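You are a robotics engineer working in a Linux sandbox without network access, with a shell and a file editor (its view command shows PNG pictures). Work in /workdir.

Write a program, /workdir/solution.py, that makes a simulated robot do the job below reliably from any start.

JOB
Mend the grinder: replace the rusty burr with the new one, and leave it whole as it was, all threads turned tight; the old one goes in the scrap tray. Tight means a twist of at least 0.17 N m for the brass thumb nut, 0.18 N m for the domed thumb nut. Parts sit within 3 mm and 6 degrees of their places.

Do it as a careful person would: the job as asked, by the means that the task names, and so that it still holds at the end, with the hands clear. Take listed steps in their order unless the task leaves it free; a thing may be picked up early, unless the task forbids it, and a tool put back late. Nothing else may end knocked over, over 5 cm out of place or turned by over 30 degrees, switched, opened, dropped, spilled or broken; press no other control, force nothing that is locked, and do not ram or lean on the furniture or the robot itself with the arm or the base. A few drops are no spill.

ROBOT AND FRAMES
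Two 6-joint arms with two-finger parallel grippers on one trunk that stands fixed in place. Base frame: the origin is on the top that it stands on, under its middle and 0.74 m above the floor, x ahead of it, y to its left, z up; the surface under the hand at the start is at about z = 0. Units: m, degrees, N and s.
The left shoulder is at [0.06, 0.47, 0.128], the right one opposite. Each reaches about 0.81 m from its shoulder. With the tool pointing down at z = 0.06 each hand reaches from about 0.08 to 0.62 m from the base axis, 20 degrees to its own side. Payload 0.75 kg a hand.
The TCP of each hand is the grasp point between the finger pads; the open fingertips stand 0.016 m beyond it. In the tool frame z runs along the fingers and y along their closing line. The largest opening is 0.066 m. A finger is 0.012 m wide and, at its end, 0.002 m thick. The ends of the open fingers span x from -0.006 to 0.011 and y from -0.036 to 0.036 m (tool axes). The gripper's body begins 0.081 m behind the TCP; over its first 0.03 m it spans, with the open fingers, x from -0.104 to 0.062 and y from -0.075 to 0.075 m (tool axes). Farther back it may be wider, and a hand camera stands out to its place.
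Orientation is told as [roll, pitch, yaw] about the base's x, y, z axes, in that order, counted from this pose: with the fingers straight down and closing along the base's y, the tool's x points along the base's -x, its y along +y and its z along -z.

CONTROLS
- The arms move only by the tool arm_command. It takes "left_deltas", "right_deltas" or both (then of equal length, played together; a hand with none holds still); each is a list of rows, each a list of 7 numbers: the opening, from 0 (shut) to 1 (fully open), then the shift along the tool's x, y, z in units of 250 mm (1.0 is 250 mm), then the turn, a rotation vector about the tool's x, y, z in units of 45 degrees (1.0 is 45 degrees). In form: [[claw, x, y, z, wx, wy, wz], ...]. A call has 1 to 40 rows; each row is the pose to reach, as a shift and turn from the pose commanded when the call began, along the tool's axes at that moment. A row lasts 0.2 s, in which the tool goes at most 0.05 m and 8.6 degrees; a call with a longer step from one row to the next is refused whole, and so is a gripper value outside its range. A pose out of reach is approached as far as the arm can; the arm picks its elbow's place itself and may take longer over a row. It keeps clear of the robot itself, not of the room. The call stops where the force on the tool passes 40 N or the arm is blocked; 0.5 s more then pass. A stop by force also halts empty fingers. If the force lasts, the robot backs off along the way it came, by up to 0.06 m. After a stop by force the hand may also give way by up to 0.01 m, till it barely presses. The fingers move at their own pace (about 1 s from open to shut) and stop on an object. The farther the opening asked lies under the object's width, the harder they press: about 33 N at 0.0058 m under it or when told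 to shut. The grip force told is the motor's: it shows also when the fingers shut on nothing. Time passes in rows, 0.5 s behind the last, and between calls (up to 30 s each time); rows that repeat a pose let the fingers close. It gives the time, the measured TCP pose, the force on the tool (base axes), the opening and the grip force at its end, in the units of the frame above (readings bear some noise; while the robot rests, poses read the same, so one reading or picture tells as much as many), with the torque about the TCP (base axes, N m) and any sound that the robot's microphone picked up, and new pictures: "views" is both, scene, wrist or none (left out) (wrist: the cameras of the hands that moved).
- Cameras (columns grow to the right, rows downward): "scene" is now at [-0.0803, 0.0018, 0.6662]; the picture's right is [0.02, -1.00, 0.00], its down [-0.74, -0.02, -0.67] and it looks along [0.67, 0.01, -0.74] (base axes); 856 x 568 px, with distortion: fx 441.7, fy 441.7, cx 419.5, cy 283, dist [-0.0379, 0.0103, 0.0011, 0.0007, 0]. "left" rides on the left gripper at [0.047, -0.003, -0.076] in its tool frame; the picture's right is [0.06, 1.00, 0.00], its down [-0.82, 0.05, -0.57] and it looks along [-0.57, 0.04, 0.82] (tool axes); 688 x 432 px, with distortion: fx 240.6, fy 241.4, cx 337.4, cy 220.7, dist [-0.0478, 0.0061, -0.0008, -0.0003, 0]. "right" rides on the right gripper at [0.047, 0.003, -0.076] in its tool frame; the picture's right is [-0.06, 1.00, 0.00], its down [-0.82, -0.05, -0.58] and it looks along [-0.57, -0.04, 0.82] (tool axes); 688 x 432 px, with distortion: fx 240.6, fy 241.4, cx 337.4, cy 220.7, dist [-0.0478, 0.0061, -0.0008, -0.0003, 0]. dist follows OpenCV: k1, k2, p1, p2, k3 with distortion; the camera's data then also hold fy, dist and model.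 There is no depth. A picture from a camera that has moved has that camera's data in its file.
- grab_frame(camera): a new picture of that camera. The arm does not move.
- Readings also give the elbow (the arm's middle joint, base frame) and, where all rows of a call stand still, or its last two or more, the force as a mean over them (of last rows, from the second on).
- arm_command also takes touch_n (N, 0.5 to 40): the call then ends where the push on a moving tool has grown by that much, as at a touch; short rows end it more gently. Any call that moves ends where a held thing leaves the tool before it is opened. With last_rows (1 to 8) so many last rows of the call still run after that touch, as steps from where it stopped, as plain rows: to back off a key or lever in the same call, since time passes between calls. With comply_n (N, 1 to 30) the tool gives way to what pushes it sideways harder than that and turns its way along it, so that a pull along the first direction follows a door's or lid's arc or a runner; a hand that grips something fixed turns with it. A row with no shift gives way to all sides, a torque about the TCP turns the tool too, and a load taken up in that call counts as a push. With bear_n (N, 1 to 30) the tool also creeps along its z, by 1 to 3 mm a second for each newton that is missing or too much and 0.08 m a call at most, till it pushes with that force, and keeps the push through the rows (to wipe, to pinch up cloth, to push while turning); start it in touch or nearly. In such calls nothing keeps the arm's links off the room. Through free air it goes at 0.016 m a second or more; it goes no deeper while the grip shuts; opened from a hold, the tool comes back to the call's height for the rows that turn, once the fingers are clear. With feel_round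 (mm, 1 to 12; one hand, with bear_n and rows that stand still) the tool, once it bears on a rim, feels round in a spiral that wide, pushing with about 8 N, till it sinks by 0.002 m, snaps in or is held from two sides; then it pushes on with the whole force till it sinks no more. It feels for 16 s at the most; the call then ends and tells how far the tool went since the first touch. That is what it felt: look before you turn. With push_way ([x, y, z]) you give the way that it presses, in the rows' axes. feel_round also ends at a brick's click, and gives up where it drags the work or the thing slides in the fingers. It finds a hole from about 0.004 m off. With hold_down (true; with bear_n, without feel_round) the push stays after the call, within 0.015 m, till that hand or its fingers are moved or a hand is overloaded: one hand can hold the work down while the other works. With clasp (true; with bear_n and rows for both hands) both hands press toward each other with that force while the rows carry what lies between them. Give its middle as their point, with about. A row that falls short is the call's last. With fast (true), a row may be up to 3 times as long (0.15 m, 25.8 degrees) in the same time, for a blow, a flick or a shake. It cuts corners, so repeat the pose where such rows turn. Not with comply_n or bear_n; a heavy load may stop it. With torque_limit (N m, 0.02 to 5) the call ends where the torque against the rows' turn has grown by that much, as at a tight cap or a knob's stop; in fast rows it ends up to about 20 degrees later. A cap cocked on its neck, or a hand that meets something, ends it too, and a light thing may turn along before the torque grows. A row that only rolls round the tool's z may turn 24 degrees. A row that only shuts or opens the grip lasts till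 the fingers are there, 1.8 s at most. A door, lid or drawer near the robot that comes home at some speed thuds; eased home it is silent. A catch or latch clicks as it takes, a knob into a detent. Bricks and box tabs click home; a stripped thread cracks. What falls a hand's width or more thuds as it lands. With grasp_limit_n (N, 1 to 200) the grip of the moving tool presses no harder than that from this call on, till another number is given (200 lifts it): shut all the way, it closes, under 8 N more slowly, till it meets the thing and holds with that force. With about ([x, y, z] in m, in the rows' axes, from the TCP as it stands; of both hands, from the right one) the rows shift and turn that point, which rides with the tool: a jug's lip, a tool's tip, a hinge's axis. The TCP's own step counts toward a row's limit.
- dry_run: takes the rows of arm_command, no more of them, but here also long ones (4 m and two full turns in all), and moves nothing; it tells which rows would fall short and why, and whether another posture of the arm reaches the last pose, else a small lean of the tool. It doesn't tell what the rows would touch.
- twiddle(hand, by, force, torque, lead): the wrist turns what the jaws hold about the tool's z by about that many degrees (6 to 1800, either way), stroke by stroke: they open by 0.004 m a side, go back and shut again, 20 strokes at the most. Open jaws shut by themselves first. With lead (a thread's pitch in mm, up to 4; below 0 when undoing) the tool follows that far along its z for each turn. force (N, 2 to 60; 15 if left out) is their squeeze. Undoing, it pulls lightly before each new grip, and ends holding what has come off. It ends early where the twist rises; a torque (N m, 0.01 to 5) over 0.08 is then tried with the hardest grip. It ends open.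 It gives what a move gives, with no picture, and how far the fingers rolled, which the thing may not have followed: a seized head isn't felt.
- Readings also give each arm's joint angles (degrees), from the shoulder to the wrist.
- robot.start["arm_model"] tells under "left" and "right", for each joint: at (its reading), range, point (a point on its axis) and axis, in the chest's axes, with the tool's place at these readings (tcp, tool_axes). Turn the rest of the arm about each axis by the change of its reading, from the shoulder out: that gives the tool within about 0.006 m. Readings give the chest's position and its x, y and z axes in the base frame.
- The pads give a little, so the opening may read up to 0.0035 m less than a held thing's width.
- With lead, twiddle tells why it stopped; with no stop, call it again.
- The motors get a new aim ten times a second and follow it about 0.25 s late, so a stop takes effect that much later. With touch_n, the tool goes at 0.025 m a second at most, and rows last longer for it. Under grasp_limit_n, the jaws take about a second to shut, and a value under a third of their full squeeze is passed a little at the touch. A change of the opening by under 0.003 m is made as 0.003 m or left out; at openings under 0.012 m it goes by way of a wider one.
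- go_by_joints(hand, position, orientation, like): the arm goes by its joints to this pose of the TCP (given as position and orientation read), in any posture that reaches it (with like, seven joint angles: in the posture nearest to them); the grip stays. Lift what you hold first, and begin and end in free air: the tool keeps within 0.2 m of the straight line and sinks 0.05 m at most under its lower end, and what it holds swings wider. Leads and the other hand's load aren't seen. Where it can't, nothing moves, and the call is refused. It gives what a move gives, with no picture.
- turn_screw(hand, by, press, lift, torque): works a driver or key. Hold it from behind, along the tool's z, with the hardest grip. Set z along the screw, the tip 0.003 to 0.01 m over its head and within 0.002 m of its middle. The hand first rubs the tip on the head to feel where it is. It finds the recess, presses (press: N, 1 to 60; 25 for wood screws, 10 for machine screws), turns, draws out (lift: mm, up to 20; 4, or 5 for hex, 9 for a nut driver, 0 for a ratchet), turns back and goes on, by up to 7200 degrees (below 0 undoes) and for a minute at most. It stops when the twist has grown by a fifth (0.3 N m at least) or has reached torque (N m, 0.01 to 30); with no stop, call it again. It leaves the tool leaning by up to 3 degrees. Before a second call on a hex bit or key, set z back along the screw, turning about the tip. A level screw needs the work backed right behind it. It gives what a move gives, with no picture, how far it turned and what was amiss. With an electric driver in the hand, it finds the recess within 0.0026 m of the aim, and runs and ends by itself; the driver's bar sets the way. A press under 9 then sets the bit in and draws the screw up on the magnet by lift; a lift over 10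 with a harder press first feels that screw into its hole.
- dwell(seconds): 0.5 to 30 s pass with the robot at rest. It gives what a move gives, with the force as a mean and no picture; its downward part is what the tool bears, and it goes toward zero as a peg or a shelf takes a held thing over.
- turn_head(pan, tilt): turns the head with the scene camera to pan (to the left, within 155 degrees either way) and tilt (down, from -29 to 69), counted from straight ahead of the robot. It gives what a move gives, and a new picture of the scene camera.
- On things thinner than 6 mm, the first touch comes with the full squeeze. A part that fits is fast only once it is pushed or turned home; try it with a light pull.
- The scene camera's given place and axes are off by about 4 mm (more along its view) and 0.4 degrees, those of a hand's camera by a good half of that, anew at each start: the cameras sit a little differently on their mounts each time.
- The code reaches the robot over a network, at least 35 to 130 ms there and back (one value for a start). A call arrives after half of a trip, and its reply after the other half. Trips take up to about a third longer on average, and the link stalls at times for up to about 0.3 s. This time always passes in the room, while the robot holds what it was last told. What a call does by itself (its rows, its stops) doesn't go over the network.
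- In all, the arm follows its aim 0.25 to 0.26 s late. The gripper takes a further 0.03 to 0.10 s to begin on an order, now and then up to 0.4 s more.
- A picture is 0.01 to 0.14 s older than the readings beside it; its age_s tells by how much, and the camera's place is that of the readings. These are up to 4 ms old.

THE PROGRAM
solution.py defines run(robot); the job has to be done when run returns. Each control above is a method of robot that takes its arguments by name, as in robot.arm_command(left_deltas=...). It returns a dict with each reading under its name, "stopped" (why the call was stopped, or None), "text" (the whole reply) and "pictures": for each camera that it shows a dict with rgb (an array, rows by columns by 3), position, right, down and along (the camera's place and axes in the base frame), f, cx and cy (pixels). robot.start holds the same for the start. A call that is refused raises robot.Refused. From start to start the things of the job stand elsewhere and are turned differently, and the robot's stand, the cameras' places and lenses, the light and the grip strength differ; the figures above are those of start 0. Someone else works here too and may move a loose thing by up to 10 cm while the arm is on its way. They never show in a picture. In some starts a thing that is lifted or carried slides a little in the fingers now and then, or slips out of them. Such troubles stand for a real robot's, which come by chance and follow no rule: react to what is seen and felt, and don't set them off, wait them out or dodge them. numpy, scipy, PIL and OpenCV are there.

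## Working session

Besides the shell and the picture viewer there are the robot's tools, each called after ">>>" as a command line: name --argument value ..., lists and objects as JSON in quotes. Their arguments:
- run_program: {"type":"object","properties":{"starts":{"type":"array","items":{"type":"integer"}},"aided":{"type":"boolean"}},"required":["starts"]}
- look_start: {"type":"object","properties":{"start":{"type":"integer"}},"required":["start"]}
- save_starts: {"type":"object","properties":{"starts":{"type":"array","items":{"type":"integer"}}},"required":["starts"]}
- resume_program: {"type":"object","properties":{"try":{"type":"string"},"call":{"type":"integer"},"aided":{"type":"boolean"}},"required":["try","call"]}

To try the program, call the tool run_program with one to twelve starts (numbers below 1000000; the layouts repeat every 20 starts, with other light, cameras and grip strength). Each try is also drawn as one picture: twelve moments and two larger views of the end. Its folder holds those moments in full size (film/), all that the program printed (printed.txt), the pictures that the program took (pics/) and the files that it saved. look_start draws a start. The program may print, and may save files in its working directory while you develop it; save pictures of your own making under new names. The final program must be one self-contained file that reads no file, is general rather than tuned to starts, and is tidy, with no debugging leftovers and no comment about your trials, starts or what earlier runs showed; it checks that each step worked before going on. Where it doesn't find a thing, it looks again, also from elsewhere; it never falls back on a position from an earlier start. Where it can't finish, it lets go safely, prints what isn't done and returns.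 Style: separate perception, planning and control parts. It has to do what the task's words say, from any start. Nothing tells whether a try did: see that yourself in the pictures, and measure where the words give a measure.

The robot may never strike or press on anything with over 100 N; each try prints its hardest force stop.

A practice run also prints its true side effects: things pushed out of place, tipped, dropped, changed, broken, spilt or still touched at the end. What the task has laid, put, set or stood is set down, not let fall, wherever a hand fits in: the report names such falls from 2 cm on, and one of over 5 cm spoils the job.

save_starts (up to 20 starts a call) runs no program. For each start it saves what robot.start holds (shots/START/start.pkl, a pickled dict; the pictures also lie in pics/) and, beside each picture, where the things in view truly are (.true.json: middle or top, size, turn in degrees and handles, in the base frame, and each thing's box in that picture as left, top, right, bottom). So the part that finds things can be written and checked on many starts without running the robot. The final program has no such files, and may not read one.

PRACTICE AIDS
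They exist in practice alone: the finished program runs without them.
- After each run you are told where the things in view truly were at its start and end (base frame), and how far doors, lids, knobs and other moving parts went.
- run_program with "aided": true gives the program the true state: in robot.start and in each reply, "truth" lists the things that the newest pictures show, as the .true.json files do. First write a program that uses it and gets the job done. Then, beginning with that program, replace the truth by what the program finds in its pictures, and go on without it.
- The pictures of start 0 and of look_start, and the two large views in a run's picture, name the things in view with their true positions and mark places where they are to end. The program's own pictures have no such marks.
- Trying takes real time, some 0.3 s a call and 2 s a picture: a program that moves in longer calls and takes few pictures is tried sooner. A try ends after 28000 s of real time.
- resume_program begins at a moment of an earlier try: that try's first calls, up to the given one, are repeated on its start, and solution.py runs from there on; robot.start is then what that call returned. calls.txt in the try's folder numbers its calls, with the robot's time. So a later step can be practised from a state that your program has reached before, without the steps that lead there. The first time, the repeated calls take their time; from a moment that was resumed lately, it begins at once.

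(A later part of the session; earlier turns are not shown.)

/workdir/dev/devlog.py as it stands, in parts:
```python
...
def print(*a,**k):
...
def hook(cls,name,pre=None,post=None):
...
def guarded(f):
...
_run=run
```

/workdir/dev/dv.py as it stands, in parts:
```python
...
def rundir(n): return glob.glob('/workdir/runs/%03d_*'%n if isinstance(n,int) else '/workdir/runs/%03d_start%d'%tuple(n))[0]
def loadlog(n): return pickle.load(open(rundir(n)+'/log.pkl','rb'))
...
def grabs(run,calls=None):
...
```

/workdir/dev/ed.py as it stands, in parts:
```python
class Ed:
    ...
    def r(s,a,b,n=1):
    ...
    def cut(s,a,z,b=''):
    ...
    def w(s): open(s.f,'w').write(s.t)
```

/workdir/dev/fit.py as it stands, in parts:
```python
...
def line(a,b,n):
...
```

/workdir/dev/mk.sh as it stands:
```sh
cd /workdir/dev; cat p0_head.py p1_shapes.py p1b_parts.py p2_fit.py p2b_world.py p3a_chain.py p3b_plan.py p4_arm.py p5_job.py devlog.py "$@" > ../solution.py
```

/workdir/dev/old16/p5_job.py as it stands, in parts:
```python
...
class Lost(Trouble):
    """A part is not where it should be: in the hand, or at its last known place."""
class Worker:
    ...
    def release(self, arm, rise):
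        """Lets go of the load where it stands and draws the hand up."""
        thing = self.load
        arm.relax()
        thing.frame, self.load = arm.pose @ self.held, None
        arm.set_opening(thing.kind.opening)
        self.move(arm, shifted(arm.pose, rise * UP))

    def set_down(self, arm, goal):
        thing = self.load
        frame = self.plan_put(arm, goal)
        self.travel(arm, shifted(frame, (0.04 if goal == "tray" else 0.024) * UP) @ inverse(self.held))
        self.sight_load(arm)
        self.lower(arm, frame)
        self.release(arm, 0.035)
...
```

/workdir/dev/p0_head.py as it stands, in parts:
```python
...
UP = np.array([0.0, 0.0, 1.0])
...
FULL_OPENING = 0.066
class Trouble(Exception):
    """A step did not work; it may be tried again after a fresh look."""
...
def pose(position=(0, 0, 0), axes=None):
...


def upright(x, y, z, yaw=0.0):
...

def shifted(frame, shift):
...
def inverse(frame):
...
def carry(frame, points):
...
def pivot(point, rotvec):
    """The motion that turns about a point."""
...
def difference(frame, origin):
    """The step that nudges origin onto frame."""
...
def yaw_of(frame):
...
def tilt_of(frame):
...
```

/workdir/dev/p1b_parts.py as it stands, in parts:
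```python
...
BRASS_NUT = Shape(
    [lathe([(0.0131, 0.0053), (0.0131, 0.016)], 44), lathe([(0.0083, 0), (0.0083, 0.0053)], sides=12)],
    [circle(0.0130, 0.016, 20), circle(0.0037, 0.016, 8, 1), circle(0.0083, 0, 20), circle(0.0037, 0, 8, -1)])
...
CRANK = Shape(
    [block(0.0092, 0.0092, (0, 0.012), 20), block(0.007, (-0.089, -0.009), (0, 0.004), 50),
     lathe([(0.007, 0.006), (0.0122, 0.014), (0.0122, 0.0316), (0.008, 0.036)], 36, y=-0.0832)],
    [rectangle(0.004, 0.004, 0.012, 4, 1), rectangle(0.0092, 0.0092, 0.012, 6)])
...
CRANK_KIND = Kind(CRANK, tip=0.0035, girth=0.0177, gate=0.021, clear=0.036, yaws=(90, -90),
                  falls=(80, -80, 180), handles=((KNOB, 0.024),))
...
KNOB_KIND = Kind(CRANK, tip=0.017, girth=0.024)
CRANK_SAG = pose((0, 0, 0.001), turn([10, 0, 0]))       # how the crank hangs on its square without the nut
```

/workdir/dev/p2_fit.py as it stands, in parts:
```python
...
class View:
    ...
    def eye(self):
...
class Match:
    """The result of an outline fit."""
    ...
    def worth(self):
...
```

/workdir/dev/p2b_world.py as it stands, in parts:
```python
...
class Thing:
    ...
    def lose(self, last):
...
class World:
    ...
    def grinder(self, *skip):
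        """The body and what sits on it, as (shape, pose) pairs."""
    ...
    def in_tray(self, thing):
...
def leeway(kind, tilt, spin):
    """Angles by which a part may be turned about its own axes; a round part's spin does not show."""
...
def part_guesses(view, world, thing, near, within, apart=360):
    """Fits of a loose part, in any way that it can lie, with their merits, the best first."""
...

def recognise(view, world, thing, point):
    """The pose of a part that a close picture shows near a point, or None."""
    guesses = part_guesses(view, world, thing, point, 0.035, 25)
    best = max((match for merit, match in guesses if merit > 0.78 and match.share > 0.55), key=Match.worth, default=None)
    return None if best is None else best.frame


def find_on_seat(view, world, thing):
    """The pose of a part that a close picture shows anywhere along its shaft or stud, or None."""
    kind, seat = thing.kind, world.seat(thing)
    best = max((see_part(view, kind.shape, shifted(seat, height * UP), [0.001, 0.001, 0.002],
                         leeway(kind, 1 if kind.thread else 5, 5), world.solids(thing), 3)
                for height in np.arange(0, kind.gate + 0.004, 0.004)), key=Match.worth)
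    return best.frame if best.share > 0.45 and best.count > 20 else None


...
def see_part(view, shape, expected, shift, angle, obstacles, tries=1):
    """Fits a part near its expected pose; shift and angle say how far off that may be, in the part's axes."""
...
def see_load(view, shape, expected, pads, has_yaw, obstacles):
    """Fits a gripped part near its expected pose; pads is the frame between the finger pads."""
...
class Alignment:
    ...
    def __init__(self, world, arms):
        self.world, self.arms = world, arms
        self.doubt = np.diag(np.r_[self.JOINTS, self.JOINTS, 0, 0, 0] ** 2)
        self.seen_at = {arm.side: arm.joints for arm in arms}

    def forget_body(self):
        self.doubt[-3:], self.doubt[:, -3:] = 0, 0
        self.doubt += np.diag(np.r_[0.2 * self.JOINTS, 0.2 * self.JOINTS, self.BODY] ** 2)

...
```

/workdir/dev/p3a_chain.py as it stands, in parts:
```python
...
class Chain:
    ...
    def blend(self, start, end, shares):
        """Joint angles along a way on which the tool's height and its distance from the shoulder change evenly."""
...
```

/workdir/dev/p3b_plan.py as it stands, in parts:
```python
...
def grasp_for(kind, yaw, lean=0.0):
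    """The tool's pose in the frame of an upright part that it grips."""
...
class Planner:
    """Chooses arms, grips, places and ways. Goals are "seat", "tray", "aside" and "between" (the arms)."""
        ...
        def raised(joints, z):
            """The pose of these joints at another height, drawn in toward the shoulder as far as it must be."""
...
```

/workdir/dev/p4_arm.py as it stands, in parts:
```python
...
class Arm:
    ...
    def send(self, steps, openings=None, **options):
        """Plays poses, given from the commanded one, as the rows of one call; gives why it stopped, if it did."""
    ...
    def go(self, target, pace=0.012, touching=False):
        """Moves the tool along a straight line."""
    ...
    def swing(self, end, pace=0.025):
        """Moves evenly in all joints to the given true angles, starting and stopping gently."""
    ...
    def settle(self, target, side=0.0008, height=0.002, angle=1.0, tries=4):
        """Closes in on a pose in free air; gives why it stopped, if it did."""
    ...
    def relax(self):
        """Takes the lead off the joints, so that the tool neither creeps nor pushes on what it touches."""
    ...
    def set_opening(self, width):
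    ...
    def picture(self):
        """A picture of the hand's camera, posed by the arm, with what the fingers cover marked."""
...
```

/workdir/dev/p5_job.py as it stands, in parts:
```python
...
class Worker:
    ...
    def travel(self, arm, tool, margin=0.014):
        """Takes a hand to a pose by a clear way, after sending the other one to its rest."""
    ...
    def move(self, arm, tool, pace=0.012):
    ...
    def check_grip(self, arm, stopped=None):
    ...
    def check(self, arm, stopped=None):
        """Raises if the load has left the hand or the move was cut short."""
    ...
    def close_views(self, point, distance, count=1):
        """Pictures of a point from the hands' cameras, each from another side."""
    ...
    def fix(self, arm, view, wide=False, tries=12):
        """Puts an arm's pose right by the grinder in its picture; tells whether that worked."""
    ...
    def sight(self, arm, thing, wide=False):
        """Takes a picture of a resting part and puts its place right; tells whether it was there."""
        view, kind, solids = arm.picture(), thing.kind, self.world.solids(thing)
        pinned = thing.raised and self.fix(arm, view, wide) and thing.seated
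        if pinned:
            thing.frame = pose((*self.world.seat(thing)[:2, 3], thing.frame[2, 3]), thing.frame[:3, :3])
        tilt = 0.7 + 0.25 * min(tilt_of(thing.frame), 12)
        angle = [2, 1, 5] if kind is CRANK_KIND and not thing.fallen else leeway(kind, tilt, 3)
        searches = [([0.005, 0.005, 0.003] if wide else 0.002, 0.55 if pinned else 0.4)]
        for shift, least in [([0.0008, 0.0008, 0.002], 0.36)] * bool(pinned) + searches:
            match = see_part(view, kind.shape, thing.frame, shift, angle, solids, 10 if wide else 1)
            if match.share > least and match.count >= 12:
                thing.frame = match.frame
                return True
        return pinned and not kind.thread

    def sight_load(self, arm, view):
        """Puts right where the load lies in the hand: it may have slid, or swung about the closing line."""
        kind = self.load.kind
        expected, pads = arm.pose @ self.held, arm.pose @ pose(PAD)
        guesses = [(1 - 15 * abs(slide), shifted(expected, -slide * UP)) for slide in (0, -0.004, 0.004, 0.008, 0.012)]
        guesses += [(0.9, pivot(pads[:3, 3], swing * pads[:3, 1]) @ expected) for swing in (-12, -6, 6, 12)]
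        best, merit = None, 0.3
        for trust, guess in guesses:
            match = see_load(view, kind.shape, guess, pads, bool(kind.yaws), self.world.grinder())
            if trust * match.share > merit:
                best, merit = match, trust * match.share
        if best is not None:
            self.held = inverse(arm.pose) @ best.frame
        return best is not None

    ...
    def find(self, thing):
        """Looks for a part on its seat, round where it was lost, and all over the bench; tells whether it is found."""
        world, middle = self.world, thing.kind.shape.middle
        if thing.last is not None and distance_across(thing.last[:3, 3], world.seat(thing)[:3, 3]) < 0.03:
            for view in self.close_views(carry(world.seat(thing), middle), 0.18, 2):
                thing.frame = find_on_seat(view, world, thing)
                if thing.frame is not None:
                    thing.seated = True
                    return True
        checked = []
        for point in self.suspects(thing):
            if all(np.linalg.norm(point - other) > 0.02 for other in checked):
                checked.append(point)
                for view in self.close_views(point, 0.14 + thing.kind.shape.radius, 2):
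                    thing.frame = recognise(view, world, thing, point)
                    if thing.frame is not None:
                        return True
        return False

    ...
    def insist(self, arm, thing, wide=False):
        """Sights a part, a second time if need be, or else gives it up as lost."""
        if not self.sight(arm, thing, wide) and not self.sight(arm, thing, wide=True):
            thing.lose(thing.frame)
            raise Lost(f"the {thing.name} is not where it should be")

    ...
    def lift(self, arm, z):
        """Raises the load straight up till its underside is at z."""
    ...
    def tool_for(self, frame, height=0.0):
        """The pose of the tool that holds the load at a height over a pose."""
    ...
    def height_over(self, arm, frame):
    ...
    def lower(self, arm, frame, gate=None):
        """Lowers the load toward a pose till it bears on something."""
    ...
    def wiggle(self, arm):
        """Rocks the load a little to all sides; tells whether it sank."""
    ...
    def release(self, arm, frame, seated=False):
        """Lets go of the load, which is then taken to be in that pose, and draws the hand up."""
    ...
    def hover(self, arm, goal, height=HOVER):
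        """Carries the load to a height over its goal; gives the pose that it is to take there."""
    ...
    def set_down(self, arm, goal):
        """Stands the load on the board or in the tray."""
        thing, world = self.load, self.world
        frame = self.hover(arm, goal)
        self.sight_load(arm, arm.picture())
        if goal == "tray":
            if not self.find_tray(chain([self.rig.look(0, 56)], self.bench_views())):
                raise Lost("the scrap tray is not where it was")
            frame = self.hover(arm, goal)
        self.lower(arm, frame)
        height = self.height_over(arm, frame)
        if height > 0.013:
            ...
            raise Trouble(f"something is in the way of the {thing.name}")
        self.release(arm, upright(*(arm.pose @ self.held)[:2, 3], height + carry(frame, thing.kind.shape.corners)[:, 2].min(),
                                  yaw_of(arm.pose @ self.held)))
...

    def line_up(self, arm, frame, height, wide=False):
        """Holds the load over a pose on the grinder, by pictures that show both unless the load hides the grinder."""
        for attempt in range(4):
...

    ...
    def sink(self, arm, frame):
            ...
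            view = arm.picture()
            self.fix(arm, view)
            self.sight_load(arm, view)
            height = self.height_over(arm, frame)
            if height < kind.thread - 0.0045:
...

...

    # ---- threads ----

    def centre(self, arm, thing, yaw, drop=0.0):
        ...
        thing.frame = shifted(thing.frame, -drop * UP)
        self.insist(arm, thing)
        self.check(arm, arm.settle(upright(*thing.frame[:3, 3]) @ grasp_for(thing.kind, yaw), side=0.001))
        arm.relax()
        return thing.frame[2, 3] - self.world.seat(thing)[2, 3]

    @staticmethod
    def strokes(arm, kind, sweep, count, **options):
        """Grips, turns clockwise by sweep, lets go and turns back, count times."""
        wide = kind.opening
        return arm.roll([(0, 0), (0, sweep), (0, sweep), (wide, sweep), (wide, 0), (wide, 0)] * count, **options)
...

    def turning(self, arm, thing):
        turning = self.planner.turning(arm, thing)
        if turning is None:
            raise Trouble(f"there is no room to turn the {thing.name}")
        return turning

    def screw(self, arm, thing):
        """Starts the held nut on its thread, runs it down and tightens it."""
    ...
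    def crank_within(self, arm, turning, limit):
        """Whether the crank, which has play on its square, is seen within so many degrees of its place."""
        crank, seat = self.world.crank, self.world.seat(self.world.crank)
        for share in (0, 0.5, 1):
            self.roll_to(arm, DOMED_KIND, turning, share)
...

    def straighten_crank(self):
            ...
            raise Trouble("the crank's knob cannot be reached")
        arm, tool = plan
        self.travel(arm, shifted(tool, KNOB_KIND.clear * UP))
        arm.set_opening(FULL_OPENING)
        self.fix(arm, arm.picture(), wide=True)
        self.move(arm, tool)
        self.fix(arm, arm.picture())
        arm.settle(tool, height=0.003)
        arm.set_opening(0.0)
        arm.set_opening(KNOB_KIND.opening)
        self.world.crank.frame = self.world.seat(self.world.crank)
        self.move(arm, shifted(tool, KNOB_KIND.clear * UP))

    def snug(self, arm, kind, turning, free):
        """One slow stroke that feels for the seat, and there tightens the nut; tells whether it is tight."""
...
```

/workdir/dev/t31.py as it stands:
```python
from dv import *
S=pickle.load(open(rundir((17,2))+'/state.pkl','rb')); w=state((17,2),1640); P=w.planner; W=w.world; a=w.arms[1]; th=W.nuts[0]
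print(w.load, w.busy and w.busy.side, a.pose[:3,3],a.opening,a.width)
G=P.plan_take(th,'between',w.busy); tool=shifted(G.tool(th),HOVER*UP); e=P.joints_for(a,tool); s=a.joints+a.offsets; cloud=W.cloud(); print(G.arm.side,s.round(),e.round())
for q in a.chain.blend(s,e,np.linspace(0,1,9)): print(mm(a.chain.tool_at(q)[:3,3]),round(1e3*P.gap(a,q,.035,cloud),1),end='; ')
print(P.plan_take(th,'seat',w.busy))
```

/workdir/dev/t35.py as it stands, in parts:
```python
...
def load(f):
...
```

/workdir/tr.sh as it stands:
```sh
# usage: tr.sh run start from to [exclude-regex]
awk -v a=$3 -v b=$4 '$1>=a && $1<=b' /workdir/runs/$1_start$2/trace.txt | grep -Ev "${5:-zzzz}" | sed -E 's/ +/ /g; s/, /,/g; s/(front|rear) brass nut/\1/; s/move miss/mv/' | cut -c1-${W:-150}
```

```bash
cd /workdir; W=150 sh tr.sh 018 2 1018 1110 "feel miss|move miss|fix" | head -50; echo; W=150 sh tr.sh 018 2 1340 1368 "feel miss|move miss"
```

```text
1018 load 0.46/23#5 H [10.4,-0.1,5.8] rel [61.1,258.6,-35.2] [-59.4,33.7,108.7] TRUE d=[-5,-3,-5] tilt 135 yaw 31.0
1030 lowered -2.9 p [302.2,376.3,28.9] F [-1.3,-0.5,9.3] Tz 0.09 w 23.2/33
1034 sight front True 0.56/44#0 [302.3,376.4,6.3] tl 0 TRUE d=[-9,1,-6] tilt 180 yaw 30.0
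1034 BRING front seat t 1562.9
1034 TAKE front left lean 0 t 1562.9
1036 travel left miss [-1.0,0.3,2.3] q [21.0,-10.0,133.0,2.0,55.0,7.0] p [301.3,376.8,72.6] F [3.9,-1.6,-1.1] Tz -0.01 w 34.0/0
1037 sight front True 0.83/60#0 [302.2,377.8,6.6] tl 0 TRUE d=[-9,3,-5] tilt 180 yaw 30.0
1039 sight front True 0.78/56#0 [302.2,377.7,6.8] tl 0 TRUE d=[-9,3,-5] tilt 180 yaw 30.0
1041 sight front True 0.69/50#0 [302.2,377.5,6.9] tl 0 TRUE d=[-9,2,-5] tilt 180 yaw 30.0
1047 load 0.79/34#0 H [0.5,-0.0,20.0] rel [59.9,261.2,-71.5] [-0.8,-0.1,120.1] TRUE d=[-9,3,-4] tilt 180 yaw 31.0
1049 travel left miss [0.1,0.3,0.4] q [64.0,8.0,95.0,1.0,74.0,56.0] p [235.5,118.0,144.4] F [0.4,0.6,1.0] Tz -0.02 w 23.2/33
1050 load 0.81/34#0 H [0.5,-0.0,20.0] rel [1.9,0.5,23.3] [0.2,0.0,126.7] TRUE d=[-7,1,-5] tilt 180 yaw 37.0
1052 load 0.79/33#0 H [0.4,-0.0,20.1] rel [2.9,0.3,19.0] [-0.5,-0.0,126.3] TRUE d=[-7,2,-5] tilt 180 yaw 36.0
1059 lowered 4.4 p [235.7,117.9,125.4] F [0.3,0.4,8.2] Tz -0.03 w 23.2/33
1060 load 0.81/34#0 H [0.3,0.0,20.2] rel [4.3,0.5,4.3] [-1.0,-0.2,126.3] TRUE d=[-7,1,-6] tilt 180 yaw 36.0
1061 roll 2 75.0 p [230.9,114.1,125.6] F [-2.3,-1.7,10.5] Tz 0.03 w 23.2/33 yaw -84
1063 roll 3 -75.0 p [231.2,114.5,125.5] F [-0.4,1.3,-0.6] Tz 0.03 w 34.0/0 yaw -9
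1064 sight front True 0.82/51#0 [0.1,0.0,1.0] tl 0 TRUE d=[-8,2,-5] tilt 180 yaw 0.0
1069 roll 3 75.0 p [231.1,116.4,121.1] F [0.5,-1.8,0.2] Tz 0.05 w 24.0/33 yaw -84
1071 roll 2 -74.93342419809215 p [231.6,116.6,121.1] F [-0.1,-1.3,0.2] Tz -0.01 w 34.8/0 yaw -10
1072 roll 3 75.0 p [231.1,116.5,120.9] F [-0.5,1.1,0.3] Tz 0.01 w 24.8/33 yaw -84
1074 roll 2 -74.83908683323725 p [231.3,117.2,120.8] F [-0.3,-0.7,-0.7] Tz -0.03 w 34.8/0 yaw -10
1075 roll 3 75.0 p [231.0,118.2,120.8] F [0.0,0.8,2.6] Tz 0.0 w 23.2/33 yaw -84
1077 roll 2 -74.9238679166285 p [232.2,116.6,121.1] F [0.2,-0.1,-0.6] Tz 0.02 w 34.3/0 yaw -10
1078 sight front True 0.86/59#0 [0.3,0.0,0.3] tl 0 TRUE d=[-7,2,-5] tilt 180 yaw 138.0
1081 roll 3 75.0 p [230.8,117.5,120.5] F [-1.5,1.2,-0.2] Tz -0.01 w 23.8/33 yaw -84
1083 roll 2 -74.74209774679605 p [231.0,116.9,120.5] F [-0.9,1.4,-0.9] Tz -0.01 w 34.8/0 yaw -9
1084 roll 3 75.0 p [231.0,117.1,120.3] F [-0.6,0.5,0.9] Tz 0.03 w 24.8/33 yaw -83
1086 roll 2 -74.94373802988565 p [231.0,117.5,120.4] F [0.1,-1.5,-0.5] Tz 0.02 w 34.8/0 yaw -9
1087 roll 3 75.0 p [231.2,118.1,120.1] F [0.7,0.6,0.1] Tz 0.07 w 23.2/33 yaw -84
1089 roll 2 -75.14982061775586 p [231.7,116.9,120.2] F [0.0,-1.6,-0.4] Tz 0.01 w 34.3/0 yaw -9
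1090 sight front True 0.84/59#0 [0.1,-0.1,-0.0] tl 0 TRUE d=[-8,2,-5] tilt 180 yaw -88.0
1092 roll 3 75.0 p [231.2,116.8,120.0] F [-1.0,2.3,-0.7] Tz 0.03 w 24.3/33 yaw -84
1094 roll 2 -74.66416337445139 p [231.7,116.8,120.0] F [1.4,0.1,-0.3] Tz 0.01 w 34.3/0 yaw -9
1095 roll 3 75.0 p [231.2,116.6,119.8] F [-0.9,-1.0,-0.9] Tz 0.04 w 24.8/33 yaw -84
1097 roll 2 -75.16526150060793 p [230.8,117.8,119.7] F [-0.8,1.0,-0.6] Tz 0.02 w 34.8/0 yaw -9
1098 roll 3 75.0 p [230.9,117.9,119.7] F [-0.3,1.0,-0.3] Tz 0.03 w 23.2/33 yaw -83
1100 roll 2 -74.96188632156048 p [231.6,117.1,119.7] F [0.1,-0.9,0.6] Tz 0.03 w 34.3/0 yaw -9
1101 sight front True 0.83/59#0 [0.2,-0.1,-0.8] tl 0 TRUE d=[-8,2,-5] tilt 180 yaw 48.0
1103 roll 3 75.0 p [231.2,116.3,119.9] F [-0.8,0.8,-0.3] Tz 0.05 w 24.0/33 yaw -83
1105 roll 2 -74.97345677102544 p [232.4,117.5,119.8] F [0.3,-1.0,-0.9] Tz 0.02 w 34.0/0 yaw -9
1106 roll 3 75.0 p [231.3,116.7,119.7] F [-0.6,-0.7,2.3] Tz 0.02 w 24.8/34 yaw -83
1108 roll 2 -75.07817816170274 p [231.8,117.1,119.6] F [0.0,0.0,0.1] Tz -0.02 w 34.8/0 yaw -9
1109 roll 3 75.0 p [231.4,117.2,119.4] F [0.3,-0.3,0.6] Tz 0.0 w 23.2/32 yaw -84

1340 take_in True ([289,59,12],0,-1) ([356,62,12],0,0)
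1341 travel right miss [1.7,-1.5,-5.3] q [69.0,24.0,54.0,-6.0,87.0,10.0] p [262.0,6.3,249.0] F [-2.5,-7.2,-4.4] Tz 0.03 w 65.9/0
1343 fix [0.6,0.1,0.0] [-0.1,0.0,0.1] 0.73 227 w116
1343 fix [0.6,0.1,0.0] [-0.1,0.0,0.1] 0.72 226 w115
1344 travel right miss [-0.8,0.0,-1.6] q [0.0,-29.0,106.0,-3.0,101.0,2.0] p [259.1,-470.1,288.4] F [1.9,0.0,1.3] Tz 0.01 w 65.9/0
1345 travel left miss [-0.4,0.9,-3.8] q [61.0,19.0,57.0,0.0,101.0,1.0] p [277.9,80.0,259.7] F [-2.1,5.6,-3.9] Tz -0.05 w 34.0/0
1348 fix [0.1,-1.1,-0.4] [-0.2,-0.5,0.1] 0.67 220 w105
1348 fix [0.0,-1.1,-0.4] [-0.2,-0.5,0.1] 0.68 223 w108
1348 survey [-3.4,0.7,0.0] ([289,59,12],0,-1) [[-0.1,0.5,-0.5,-1.2,3.2,-0.3],[-1.4,-0.2,-0.5,3.9,2.1,-2.6]]
1348 BRING front seat t 2192.6
1348 TAKE front left lean 0 t 2192.6
1351 travel left miss [0.2,0.8,1.0] q [64.0,8.0,97.0,1.0,72.0,55.0] p [233.6,117.1,140.2] F [3.1,-4.1,1.8] Tz -0.03 w 35.1/0
1352 fix [0.3,0.2,0.3] [-0.1,0.3,-0.0] 0.74 139 w63
1352 fix [0.5,0.4,-0.2] [-0.2,0.4,-0.1] 0.76 143 w67
1352 sight front True 0.82/59#0 [0.1,-0.2,-3.9] tl 0 TRUE d=[-6,0,-5] tilt 180 yaw 151.0
1354 fix [0.1,0.1,0.1] [0.0,0.0,0.0] 0.69 116 w48
1354 fix [0.3,-0.0,-0.4] [0.2,0.2,0.0] 0.75 126 w57
1354 sight front True 0.85/61#0 [0.3,-0.1,-4.4] tl 0 TRUE d=[-7,1,-5] tilt 180 yaw 151.0
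1356 fix [-0.0,-0.0,0.3] [-0.0,-0.0,0.0] 0.72 113 w47
1356 fix [-0.1,-0.1,0.5] [0.0,-0.0,0.0] 0.72 113 w47
1356 sight front True 0.82/59#0 [0.2,-0.1,-4.4] tl 0 TRUE d=[-7,1,-5] tilt 180 yaw 151.0
1359 roll 2 75.77113420566405 p [232.5,116.4,117.1] F [0.4,0.8,0.2] Tz 0.04 w 35.1/0 yaw -84
1360 fix [0.4,0.6,0.2] [0.3,-0.1,-0.1] 0.75 113 w49
1360 fix [0.4,0.6,0.1] [0.4,-0.1,-0.1] 0.76 115 w50
1360 sight front True 0.81/58#0 [0.3,0.1,-4.1] tl 0 TRUE d=[-7,1,-5] tilt 180 yaw 151.0
1362 >> stopped in row 16 (left hand): the held thing left the tool; the commanded pose is now the measured one
1362 roll 18 -75.0 p [227.9,121.4,116.0] F [0.1,-1.1,0.2] Tz -0.01 w 0.0/25 yaw -44
1362 PRINT Setback: the left arm stopped in row 16 (left hand): the held thing left the tool; the commanded pose is now the measured one
1362 WITHDRAW
1364 travel left miss [0.0,1.1,-2.4] q [-2.0,-29.0,106.0,2.0,99.0,-2.0] p [259.9,471.0,287.6] F [1.3,-0.1,-1.8] Tz 0.02 w 35.1/0
1365 take_in True ([296,47,12],0,-1) ([362,50,12],0,1)
1366 travel right miss [0.7,0.1,-6.9] q [68.0,22.0,58.0,-6.0,85.0,9.0] p [267.5,-4.8,247.4] F [-1.7,-6.8,-2.4] Tz 0.03 w 65.9/0
1368 fix [0.5,0.0,-0.7] [-0.1,0.0,-0.1] 0.71 220 w111
1368 fix [0.4,0.0,-0.7] [-0.1,0.0,-0.1] 0.71 220 w111
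```

```bash
cd /workdir; W=190 sh tr.sh 018 2 978 1018 "feel miss|move miss|fix" | head -50
```

```text
978 wiggle False p [237.5,116.4,129.0] F [-0.8,-1.1,9.4] Tz -0.05 w 24.3/33
981 load 0.82/36#7 H [0.3,0.1,19.3] rel [7.4,-0.8,13.2] [-0.6,-0.3,7.9] TRUE d=[-7,2,-1] tilt 4 yaw -108.0
986 load 0.84/37#7 H [0.3,0.1,19.2] rel [4.6,-0.3,14.9] [-0.4,-0.1,6.4] TRUE d=[-7,1,-1] tilt 4 yaw -110.0
986 PRINT Setback: the front does not go onto its seat
986 WITHDRAW
989 >> heard: thud | stopped in row 11 (left hand): the held thing left the tool; the commanded pose is now the measured one
990 travel left miss [-0.5,-0.5,-0.2] q [-0.0,-29.0,105.0,1.0,100.0,0.0] p [259.4,469.4,289.8] F [1.0,0.1,-2.6] Tz -0.02 w 0.0/26
991 take_in True ([290,59,12],0,-1) ([356,62,12],0,0)
992 travel right miss [3.4,0.3,-7.3] q [69.0,25.0,54.0,-6.0,86.0,9.0] p [264.2,7.6,246.9] F [-2.9,-7.2,-3.7] Tz 0.02 w 65.9/0
995 travel right miss [-0.5,-0.2,0.1] q [1.0,-29.0,106.0,-3.0,101.0,1.0] p [259.4,-470.3,290.1] F [2.5,0.1,2.0] Tz -0.01 w 65.9/0
996 travel left miss [0.8,0.1,-2.6] q [61.0,20.0,56.0,-0.0,101.0,1.0] p [280.6,79.7,260.9] F [-3.7,6.0,-3.8] Tz -0.03 w 0.0/26
999 survey [-2.4,1.1,0.0] ([290,59,12],0,-2) [[-0.1,0.3,-0.0,-1.4,2.8,-0.9],[-1.4,-0.1,-0.5,3.7,2.1,-2.1]]
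999 FIND front ([390,250,85],1,0) t 1497.9
1000 travel left miss [-0.3,-0.7,-4.0] q [34.0,1.0,96.0,2.0,80.0,5.0] p [359.9,267.6,187.1] F [4.2,-2.9,1.6] Tz -0.04 w 65.6/0
1001 guesses front [('0.86 0.75/66',([288,244,25],91,126)),('0.74 0.63/55',([483,256,19],53,0)),('0.71 0.59/48',([270,270,24],89,-54))] TRUE d=[-5,4,1] tilt 90 yaw -144.0
1002 travel left miss [1.3,0.3,0.2] q [44.0,-3.0,119.0,1.0,60.0,15.0] p [286.0,251.4,95.1] F [3.5,-2.3,-1.0] Tz 0.0 w 65.6/0
1003 guesses front [('0.86 0.61/44',([280,251,15],0,0)),('0.85 0.73/54',([275,259,24],93,-54)),('0.84 0.57/41',([287,249,19],47,161))] TRUE d=[-9,5,-1] tilt 90 yaw -144.0
1003 recognise front ([275,259,24],93,-54) TRUE d=[-9,6,-1] tilt 90 yaw -144.0
1003 BRING front seat t 1512.2
1003 TAKE front left lean 0 t 1512.2
1005 travel left miss [-0.2,0.7,0.9] q [45.0,-2.0,122.0,1.0,57.0,-8.0] p [281.4,251.1,79.1] F [-0.1,-0.7,1.3] Tz 0.0 w 34.6/0
1006 sight front True 0.59/43#0 [274.6,259.1,24.3] tl 92 TRUE d=[-10,7,0] tilt 90 yaw -144.0
1008 sight front True 0.57/42#0 [274.1,259.5,25.2] tl 92 TRUE d=[-10,7,1] tilt 90 yaw -144.0
1010 sight front True 0.47/34#0 [273.3,260.2,24.9] tl 89 TRUE d=[-11,8,1] tilt 90 yaw -144.0
1015 load 0.51/27#8 H [10.6,-0.1,5.5] rel [32.1,142.4,-53.3] [47.8,93.2,-39.0] TRUE d=[-11,8,2] tilt 90 yaw -144.0
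1017 travel left miss [-0.0,0.1,0.6] q [35.0,18.0,110.0,-17.0,94.0,162.0] p [301.8,376.9,77.3] F [-3.6,2.0,0.2] Tz -0.03 w 23.2/33
1018 load 0.46/23#5 H [10.4,-0.1,5.8] rel [61.1,258.6,-35.2] [-59.4,33.7,108.7] TRUE d=[-5,-3,-5] tilt 135 yaw 31.0
```

```bash
cd /workdir/dev; export OMP_NUM_THREADS=1 OPENBLAS_NUM_THREADS=1; ls ../runs/018_start2/pics | wc -l; ls ../runs/018_start17/pics | wc -l; cat > t40.py <<'E'
# load sightings: selection by share vs by share*count, error along z against truth (relative to the run's typical)
from dv import *
import re
TR=[1,.94,.94,.88,.82,.9,.9,.9,.9]
rows=[]
for run in [(17,2),(17,3),(17,16),(17,19),(18,1),(18,2),(18,17),(18,18)]:
    tr={}
    for l in open(rundir(run)+'/trace.txt'):
        m=re.match(r'(\d+) +load \S+#(\d).*TRUE d=\[(.*?)\]',l)
        if m: tr[int(m[1])]=(int(m[2]),eval(m[3]))
    for a,b,d,n in loadlog(run):
        if a=='grab' and n in tr and len(d.get('fits',[]))==9:
            F=d['fits']; s=np.array([f[3] for f in F]); c=np.array([f[4] for f in F]); z=np.array([f[2][2,3] for f in F])
            i=np.argmax(s*TR); j=np.argmax(s*c*np.array(TR)**2)
            if (s*TR).max()>.3 and abs(z[i]-z[j])>.0012: print(run,n,'share-choice dz',tr[n][1][2],'worth-choice dz',round(tr[n][1][2]+1e3*(z[j]-z[i])),'%.2f/%d %.2f/%d'%(s[i],c[i],s[j],c[j]))
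            elif abs(tr[n][1][2])>4: print(run,n,'both',tr[n][1],'%.2f/%d'%(s[i],c[i]))
            rows.append(1)
print(len(rows))
E
python t40.py
```

```text
768
424
(17, 2) 379 both (-6, 0, 5) 0.67/46
(17, 2) 1481 share-choice dz 1 worth-choice dz -4 0.36/21 0.38/23
(17, 3) 64 both (7, -2, 8) 1.00/46
(17, 3) 183 both (4, 6, 5) 0.80/36
(17, 3) 277 both (12, 4, 8) 0.81/34
(17, 3) 383 both (6, -5, 6) 0.71/47
(17, 3) 1074 both (13, 0, 9) 0.78/35
(17, 3) 1078 both (4, -4, 7) 0.77/34
(17, 3) 1083 both (4, -4, 7) 0.77/34
(17, 3) 1086 both (3, -4, 6) 0.76/35
(17, 3) 1090 both (4, -4, 6) 0.80/37
(17, 3) 1094 both (3, -4, 7) 0.77/34
(17, 3) 1097 both (4, -4, 7) 0.77/34
(17, 3) 1102 both (4, -3, 6) 0.80/35
(17, 3) 1114 both (4, -3, 6) 0.80/35
(17, 3) 1119 both (4, -3, 5) 0.77/34
(17, 3) 1193 both (5, -4, 8) 0.81/35
(17, 3) 1349 both (6, -2, 6) 0.96/49
(17, 16) 389 both (8, 4, 15) 0.64/43
(17, 19) 668 both (-5, 3, -5) 0.77/33
(18, 2) 1018 both (-5, -3, -5) 0.43/23
(18, 2) 1050 both (-7, 1, -5) 0.81/34
(18, 2) 1052 both (-7, 2, -5) 0.79/33
(18, 2) 1060 both (-7, 1, -6) 0.81/34
(18, 2) 1426 both (-6, 2, -5) 0.80/33
(18, 2) 1444 both (-8, 3, -5) 0.81/35
(18, 2) 1486 both (-5, 2, -5) 0.82/37
(18, 2) 1489 both (-5, -2, -5) 0.82/37
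(18, 2) 1491 both (-5, -1, -5) 0.84/38
(18, 2) 1500 both (-5, -1, -5) 0.84/38
(18, 2) 1505 both (-5, 2, -5) 0.80/35
(18, 2) 1547 both (-4, 3, -6) 0.81/35
(18, 2) 1553 both (-5, -2, -5) 0.81/34
(18, 2) 1561 both (-4, -1, -5) 0.81/34
(18, 2) 1785 both (-4, -1, -6) 0.86/36
(18, 2) 1787 both (-3, -1, -5) 0.84/36
(18, 2) 1801 both (-4, -3, -6) 0.84/36
(18, 2) 1861 both (-3, -3, -5) 0.85/39
(18, 17) 97 both (-2, 0, -8) 0.47/33
(18, 17) 726 both (-4, 0, -15) 0.81/21
(18, 17) 777 both (-4, 1, -6) 0.46/29
(18, 17) 805 share-choice dz -12 worth-choice dz -3 0.65/15 0.55/27
(18, 17) 870 share-choice dz -13 worth-choice dz -5 0.64/14 0.53/25
(18, 17) 934 share-choice dz -6 worth-choice dz -2 0.52/26 0.52/29
549
```

```bash
cd /workdir/dev; export OMP_NUM_THREADS=1 OPENBLAS_NUM_THREADS=1; cat > t41.py <<'E'
# twin test on loose brass nuts
from dv import *
import re
for run in [(17,2),(17,3),(17,16),(18,1),(18,2),(18,17)]:
    tr={}
    for l in open(rundir(run)+'/trace.txt'):
        m=re.match(r'(\d+) +sight \w+ brass nut True \S+ \[([-\d.]+), .*tl (\d+) TRUE.* tilt (\d+)',l)
        if m and float(m[2])>100: tr[int(m[1])]=(int(m[3]),int(m[4]))
    out={}
    for v in grabs(run,set(list(tr)[:70])):
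        F=v.d['fits'][-1][2]
        a=see_part(v,BRASS_NUT,F,.002,[1,1,.01],[]); b=see_part(v,BRASS_NUT,F@pivot(np.array([0,0,.0105]),[0,180,0]),.002,[1,1,.01],[])
        out.setdefault((round(tr[v.i][0]/45)*45,tr[v.i][1]),[]).append(round(b.worth()/a.worth(),2))
    print(run,{k:sorted(map(float,x)) if len(x)<12 else (len(x),float(min(x)),float(max(x))) for k,x in out.items()})
E
python t41.py
```

```text
(17, 2) {(0, 0): (70, 0.35, 0.65)}
(17, 3) {(0, 0): (12, 0.46, 0.77)}
(17, 16) {(0, 0): [0.35, 0.47, 0.5, 0.58, 0.63, 0.63, 0.64, 0.69]}
(18, 1) {(0, 0): [0.42, 0.44, 0.49, 0.5, 0.54, 0.57, 0.63, 0.66]}
(18, 2) {(0, 0): (16, 0.47, 0.72), (90, 90): [1.38, 1.54, 1.99], (0, 180): (17, 0.77, 1.69)}
(18, 17) {(0, 0): [0.49, 0.49, 0.53, 0.54, 0.59, 0.67, 0.77, 0.92]}
```

```bash
cd /workdir/dev; cat ed.py; cat > /tmp/e1.py <<'E'
import sys; sys.path.insert(0,'/workdir/dev')
from ed import Ed
e=Ed('p2b_world.py')
e.cut('def recognise(', 'def find_on_seat(', '''def twins(kind, frame):
    """A nut looks much the same end for end."""
    return [frame @ pivot(np.array(point), [0, 180, 0]) for point, _ in kind.handles if kind.thread]


def recognise(views, world, thing, point):
    """The pose of a part that close pictures from several sides show near a point, or None."""
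    kind, solids = thing.kind, world.solids(thing)
    frames = [match.frame for view in views for merit, match in part_guesses(view, world, thing, point, 0.035, 25)
              if merit > 0.78 and match.share > 0.55]
    fits = [[see_part(view, kind.shape, guess, 0.004, leeway(kind, 0.7 if tilt_of(guess) < 2 else 3, 3), solids, 5)
             for view in views] for frame in frames for guess in (frame, *twins(kind, frame))]
    best = max(fits, key=lambda matches: sum(map(Match.worth, matches)), default=None)
    return None if best is None else max(best, key=Match.worth).frame


''')
e.r('''    return best.frame if best.share > 0.45 and best.count > 20 else None
''','''    return best.frame if best.share > 0.45 and best.count > 20 and best.frame[2, 3] > seat[2, 3] - 0.003 else None
''')
e.w()
e=Ed('p3b_plan.py')
e.r('''        self.world, self.arms = world, arms

    def next_step(self):
        """The part to move next and its goal, or None when the job is done."""
        world = self.world
''','''        self.world, self.arms = world, arms
        self.turnings = {}      # the strokes chosen for this step, by arm and nut

    def next_step(self):
        """The part to move next and its goal, or None when the job is done."""
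        world, self.turnings = self.world, {}
''')
e.r('''    def turning(self, arm, thing):
        """The widest''','''    def turning(self, arm, thing):
        if (arm, thing) not in self.turnings:
            self.turnings[arm, thing] = self.plan_turning(arm, thing)
        return self.turnings[arm, thing]

    def plan_turning(self, arm, thing):
        """The widest''')
e.w()
e=Ed('p5_job.py')
e.r('''            if match.share > least and match.count >= 12:
                thing.frame = match.frame
                return True
''','''            for twin in [] if thing.seated else twins(kind, match.frame):
                rival = see_part(view, kind.shape, twin, 0.002, angle, solids)
                match = rival if rival.worth() > 1.15 * match.worth() else match
            if match.share > least and match.count >= 12:
                thing.frame = match.frame
                return True
''')
e.r('''    def sight_load(self, arm, view):
        """Puts right where the load lies in the hand: it may have slid, or swung about the closing line."""
''','''    def sight_load(self, arm, view, floor=0.0):
        """Puts right where the load lies in the hand: it may have swung, or slid as far down as the floor."""
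''')
e.r('''        best, merit = None, 0.3
        for trust, guess in guesses:
            match = see_load(view, kind.shape, guess, pads, bool(kind.yaws), self.world.grinder())
            if trust * match.share > merit:
                best, merit = match, trust * match.share
''','''        best, merit, lowest = None, 0.0, min(floor, expected[2, 3]) - 0.0025
        for trust, guess in guesses:
            match = see_load(view, kind.shape, guess, pads, bool(kind.yaws), self.world.grinder())
            if trust * match.share > 0.3 and trust ** 2 * match.worth() > merit and match.frame[2, 3] > lowest:
                best, merit = match, trust ** 2 * match.worth()
''')
e.r('''                for view in self.close_views(point, 0.14 + thing.kind.shape.radius, 2):
                    thing.frame = recognise(view, world, thing, point)
                    if thing.frame is not None:
                        return True
''','''                views = list(self.close_views(point, 0.14 + thing.kind.shape.radius, 2))
                thing.frame = recognise(views, world, thing, point)
                if thing.frame is not None:
                    return True
''')
e.r('''        if not self.sight(arm, thing, wide) and not self.sight(arm, thing, wide=True):
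            thing.lose''','''        fallen = thing.fallen
        if not (self.sight(arm, thing, wide) or self.sight(arm, thing, wide=True)) or thing.fallen != fallen:
            thing.lose''')
e.cut('        self.release(arm, upright(*(arm.pose','    def line_up(','''        load = arm.pose @ self.held
        floor = height + carry(frame, thing.kind.shape.corners)[:, 2].min()
        self.release(arm, upright(*load[:2, 3], floor, yaw_of(load)))
        if tilt_of(load) > 15:
            thing.lose(thing.frame)
        else:
            self.insist(arm, thing, wide=True)
            thing.placed = goal == "tray" and world.in_tray(thing)

''')
e.cut('    def line_up(','    # ---- threads ----','''    def line_up(self, arm, aim, height, wide=False):
        """Holds the load over a pose in the grinder's frame, by pictures of both unless the load hides the grinder."""
        for attempt in range(4):
            view = arm.picture()
            hidden = self.load is self.world.hopper
            seen = (self.fix(arm, view, wide and attempt == 0) or hidden) & self.sight_load(arm, view)
            tool = self.tool_for(self.world.body @ aim, height)
            miss = difference(tool, arm.pose)
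            if seen and np.hypot(*miss[:2]) < 0.001 and abs(miss[2]) < 0.004:
                return
            self.check(arm, arm.settle(tool, height=0.003))
        if not seen:
            raise Trouble(f"the {self.load.name} is not seen over its seat")

    def mount(self, arm):
        """Puts the load on its seat, and tightens it if it is a nut."""
        thing, kind, world = self.load, self.load.kind, self.world
        aim = inverse(world.body) @ self.hover(arm, "seat", kind.clear)
        self.line_up(arm, aim, kind.clear - 0.003, wide=True)
        if kind.clear - kind.gate > 0.02:
            self.move(arm, self.tool_for(world.body @ aim, kind.gate + 0.018), 0.008)
            self.line_up(arm, aim, kind.gate + 0.012)
        self.sink(arm, aim)
        if kind.thread:
            self.screw(arm, thing)
        else:
            self.release(arm, world.body @ (aim @ CRANK_SAG if kind is CRANK_KIND else aim), seated=True)
        self.inspect(arm, thing)

    def sink(self, arm, aim):
        """Lowers the load along its shaft or stud; where it catches, eases it up and lines it up anew."""
        kind, floor = self.load.kind, (self.world.body @ aim)[2, 3]
        for attempt in range(6):
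            self.lower(arm, self.world.body @ aim, kind.gate)
            view = arm.picture()
            self.fix(arm, view)
            self.sight_load(arm, view, floor + kind.thread)
            height = self.height_over(arm, self.world.body @ aim)
            if height < kind.thread - 0.0045:
                raise Trouble(f"the {self.load.name} has missed its seat")
            if height < ((kind.thread + kind.gate) / 2 if kind.thread else 0.0035):
                return
            if attempt % 2 == 0 or not self.wiggle(arm):
                arm.relax()
                self.lift(arm, floor + height + 0.007)
                self.line_up(arm, aim, height + 0.005)
        raise Trouble(f"the {self.load.name} does not go onto its seat")

    def inspect(self, arm, thing):
        """Checks that a part sits on its seat, if need be from farther off."""
        world = self.world
        views = self.close_views(carry(world.seat(thing), thing.kind.shape.middle), 0.18, 2)
        nearby = [thing.frame] if self.sight(arm, thing) else []
        for frame in chain(nearby, (find_on_seat(view, world, thing) for view in views)):
            if frame is not None:
                thing.frame, seat = frame, world.seat(thing)
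                thing.placed = np.linalg.norm(difference(frame, seat)[:3]) < 0.0028
                if thing.placed and thing is world.hopper:
                    thing.frame = upright(*frame[:2, 3], seat[2, 3], yaw_of(frame))
                if thing.placed:
                    return
        raise Trouble(f"the {thing.name} does not sit right")

''')
e.r('''        self.insist(arm, thing)
        self.check(arm, arm.settle(upright(*thing.frame[:3, 3]) @ grasp_for(thing.kind, yaw), side=0.001))
        arm.relax()
        return thing.frame[2, 3] - self.world.seat(thing)[2, 3]
''','''        self.insist(arm, thing)
        height = thing.frame[2, 3] - self.world.seat(thing)[2, 3]
        if height < -0.003:
            thing.lose(thing.frame)
            raise Lost(f"the {thing.name} is not on its thread")
        self.check(arm, arm.settle(upright(*thing.frame[:3, 3]) @ grasp_for(thing.kind, yaw), side=0.001))
        arm.relax()
        return height
''')
e.r('''        crank, seat = self.world.crank, self.world.seat(self.world.crank)
        for share''','''        crank = self.world.crank
        for share''')
e.r('''            self.fix(arm, view)
            match = see_part(view, CRANK, seat''','''            self.fix(arm, view)
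            seat = self.world.seat(crank)
            match = see_part(view, CRANK, seat''')
e.r('''        arm, tool = plan
        self.travel(arm, shifted(tool, KNOB_KIND.clear * UP))
        arm.set_opening(FULL_OPENING)
        self.fix(arm, arm.picture(), wide=True)
        self.move(arm, tool)
        self.fix(arm, arm.picture())
        arm.settle(tool, height=0.003)
''','''        arm, tool = plan
        aim = inverse(self.world.body) @ tool
        self.travel(arm, shifted(tool, KNOB_KIND.clear * UP))
        arm.set_opening(FULL_OPENING)
        self.fix(arm, arm.picture(), wide=True)
        self.move(arm, self.world.body @ aim)
        self.fix(arm, arm.picture())
        arm.settle(self.world.body @ aim, height=0.003)
''')
e.r('''        self.move(arm, shifted(tool, KNOB_KIND.clear * UP))

    def snug''','''        self.move(arm, shifted(arm.pose, KNOB_KIND.clear * UP))

    def snug''')
e.w()
E
python /tmp/e1.py; export OMP_NUM_THREADS=1; SRC=/workdir/dev/old17/ python t31.py
```

```text
class Ed:
    def __init__(s,f): s.f='/workdir/dev/'+f; s.t=open(s.f).read()
    def r(s,a,b,n=1):
        assert s.t.count(a)==n,(s.f,s.t.count(a),a[:70]); s.t=s.t.replace(a,b); return s
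    def cut(s,a,z,b=''):
        assert s.t.count(a)==1,(s.f,s.t.count(a),a[:70]); i=s.t.index(a); j=s.t.index(z,i+1); s.t=s.t[:i]+b+s.t[j:]; return s
    def w(s): open(s.f,'w').write(s.t)
Thing(name='front brass nut', kind=Kind(shape=<dv.Shape object at 0x7f5a965db360>, tip=0.003, girth=0.0235, gate=0.011, clear=0.023, thread=0.0063, yaws=(), weight=0.0, falls=(48, 90, 180), handles=(((0, 0, 0.0105), 0.0235),)), seat=array([[ 1.   ,  0.   ,  0.   , -0.057],
       [ 0.   ,  1.   ,  0.   ,  0.057],
       [ 0.   ,  0.   ,  1.   ,  0.089],
       [ 0.   ,  0.   ,  0.   ,  1.   ]]), frame=None, last=array([[-0.7445, -0.6677,  0.    ,  0.246 ],
       [ 0.6677, -0.7445,  0.    , -0.2563],
       [ 0.    ,  0.    ,  1.    ,  0.0129],
       [ 0.    ,  0.    ,  0.    ,  1.    ]]), seated=False, placed=False, buried=False) right [ 0.1421 -0.0003  0.0437] 0.0 0.0232Traceback (most recent call last):
  File "/workdir/dev/t31.py", line 4, in <module>
    G=P.plan_take(th,'between',w.busy); tool=shifted(G.tool(th),HOVER*UP); e=P.joints_for(a,tool); s=a.joints+a.offsets; cloud=W.cloud(); print(G.arm.side,s.round(),e.round())
  File "<string>", line 1190, in plan_take
  File "<string>", line 1180, in grips
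  File "<string>", line 1005, in tool
  File "<string>", line 994, in grip_frame
  File "<string>", line 107, in tilt_of
TypeError: 'NoneType' object is not subscriptable
```

```bash
cd /workdir/dev; cat > /tmp/e2.py <<'E'
import sys; sys.path.insert(0,'/workdir/dev')
from ed import Ed
e=Ed('p3b_plan.py')
e.r('''((0, 1), (0.2, 0.8))]
''','''((0, 1), (0.2, 0.8))]
            ways.append([raised(joints, z) for joints in (start, (start + end) / [4, 2, 2, 2, 2, 2], end)])
''')
e.w()
E
python /tmp/e2.py
cat > e_drop.py <<'E'
DROP=dict(n=0,rng=None,at=None,w=None,seen={})
def _hover(w,a,goal,*x):
    DROP['w']=w; key=(w.load.name,goal); first=key not in DROP['seen']; DROP['seen'][key]=1
    p=0.12 if w.load.name=='hopper' else 0.42
    if first and DROP['n']<5 and DROP['rng'].random()<p: DROP['at']=DROP['rng'].uniform(0.05,1.0); DROP['n']+=1
hook(Worker,'hover',pre=_hover)
_route=Planner.route
def _droute(self,arm,tool,opening,load=None,margin=0.014):
    way=_route(self,arm,tool,opening,load,margin)
    if DROP['at'] is None or not load: return way
    s=DROP['at']*len(way); DROP['at']=None; i=min(int(s),len(way)-1); pts=[arm.joints+arm.offsets,*way]
    for q in way[:i]+[next(arm.chain.blend(pts[i],pts[i+1],[s-i]))]: arm.swing(q)
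    print('DROP',DROP['w'].load.name,np.round(arm.pose[:3,3],2).tolist()); arm.send([np.eye(4)],[arm.width+.008]); arm.send([np.eye(4)],[0.0])
    if arm.width>.01: arm.send([np.eye(4)],[arm.width+.012]); arm.go(shifted(arm.pose,.03*UP)); arm.send([np.eye(4)],[0.0])
    DROP['w'].check_grip(arm)
    return way[i:]
Planner.route=_droute
def run(robot):
    DROP['rng']=np.random.default_rng(int(robot.start['pictures']['scene']['rgb'].astype(int).sum())%99991)
    guarded(lambda:_run(robot))
E
sh mk.sh e_drop.py; cd /tmp && python -c "
import sys; sys.path.insert(0,'/workdir'); import solution; print('ok')"
```

```text
ok
```

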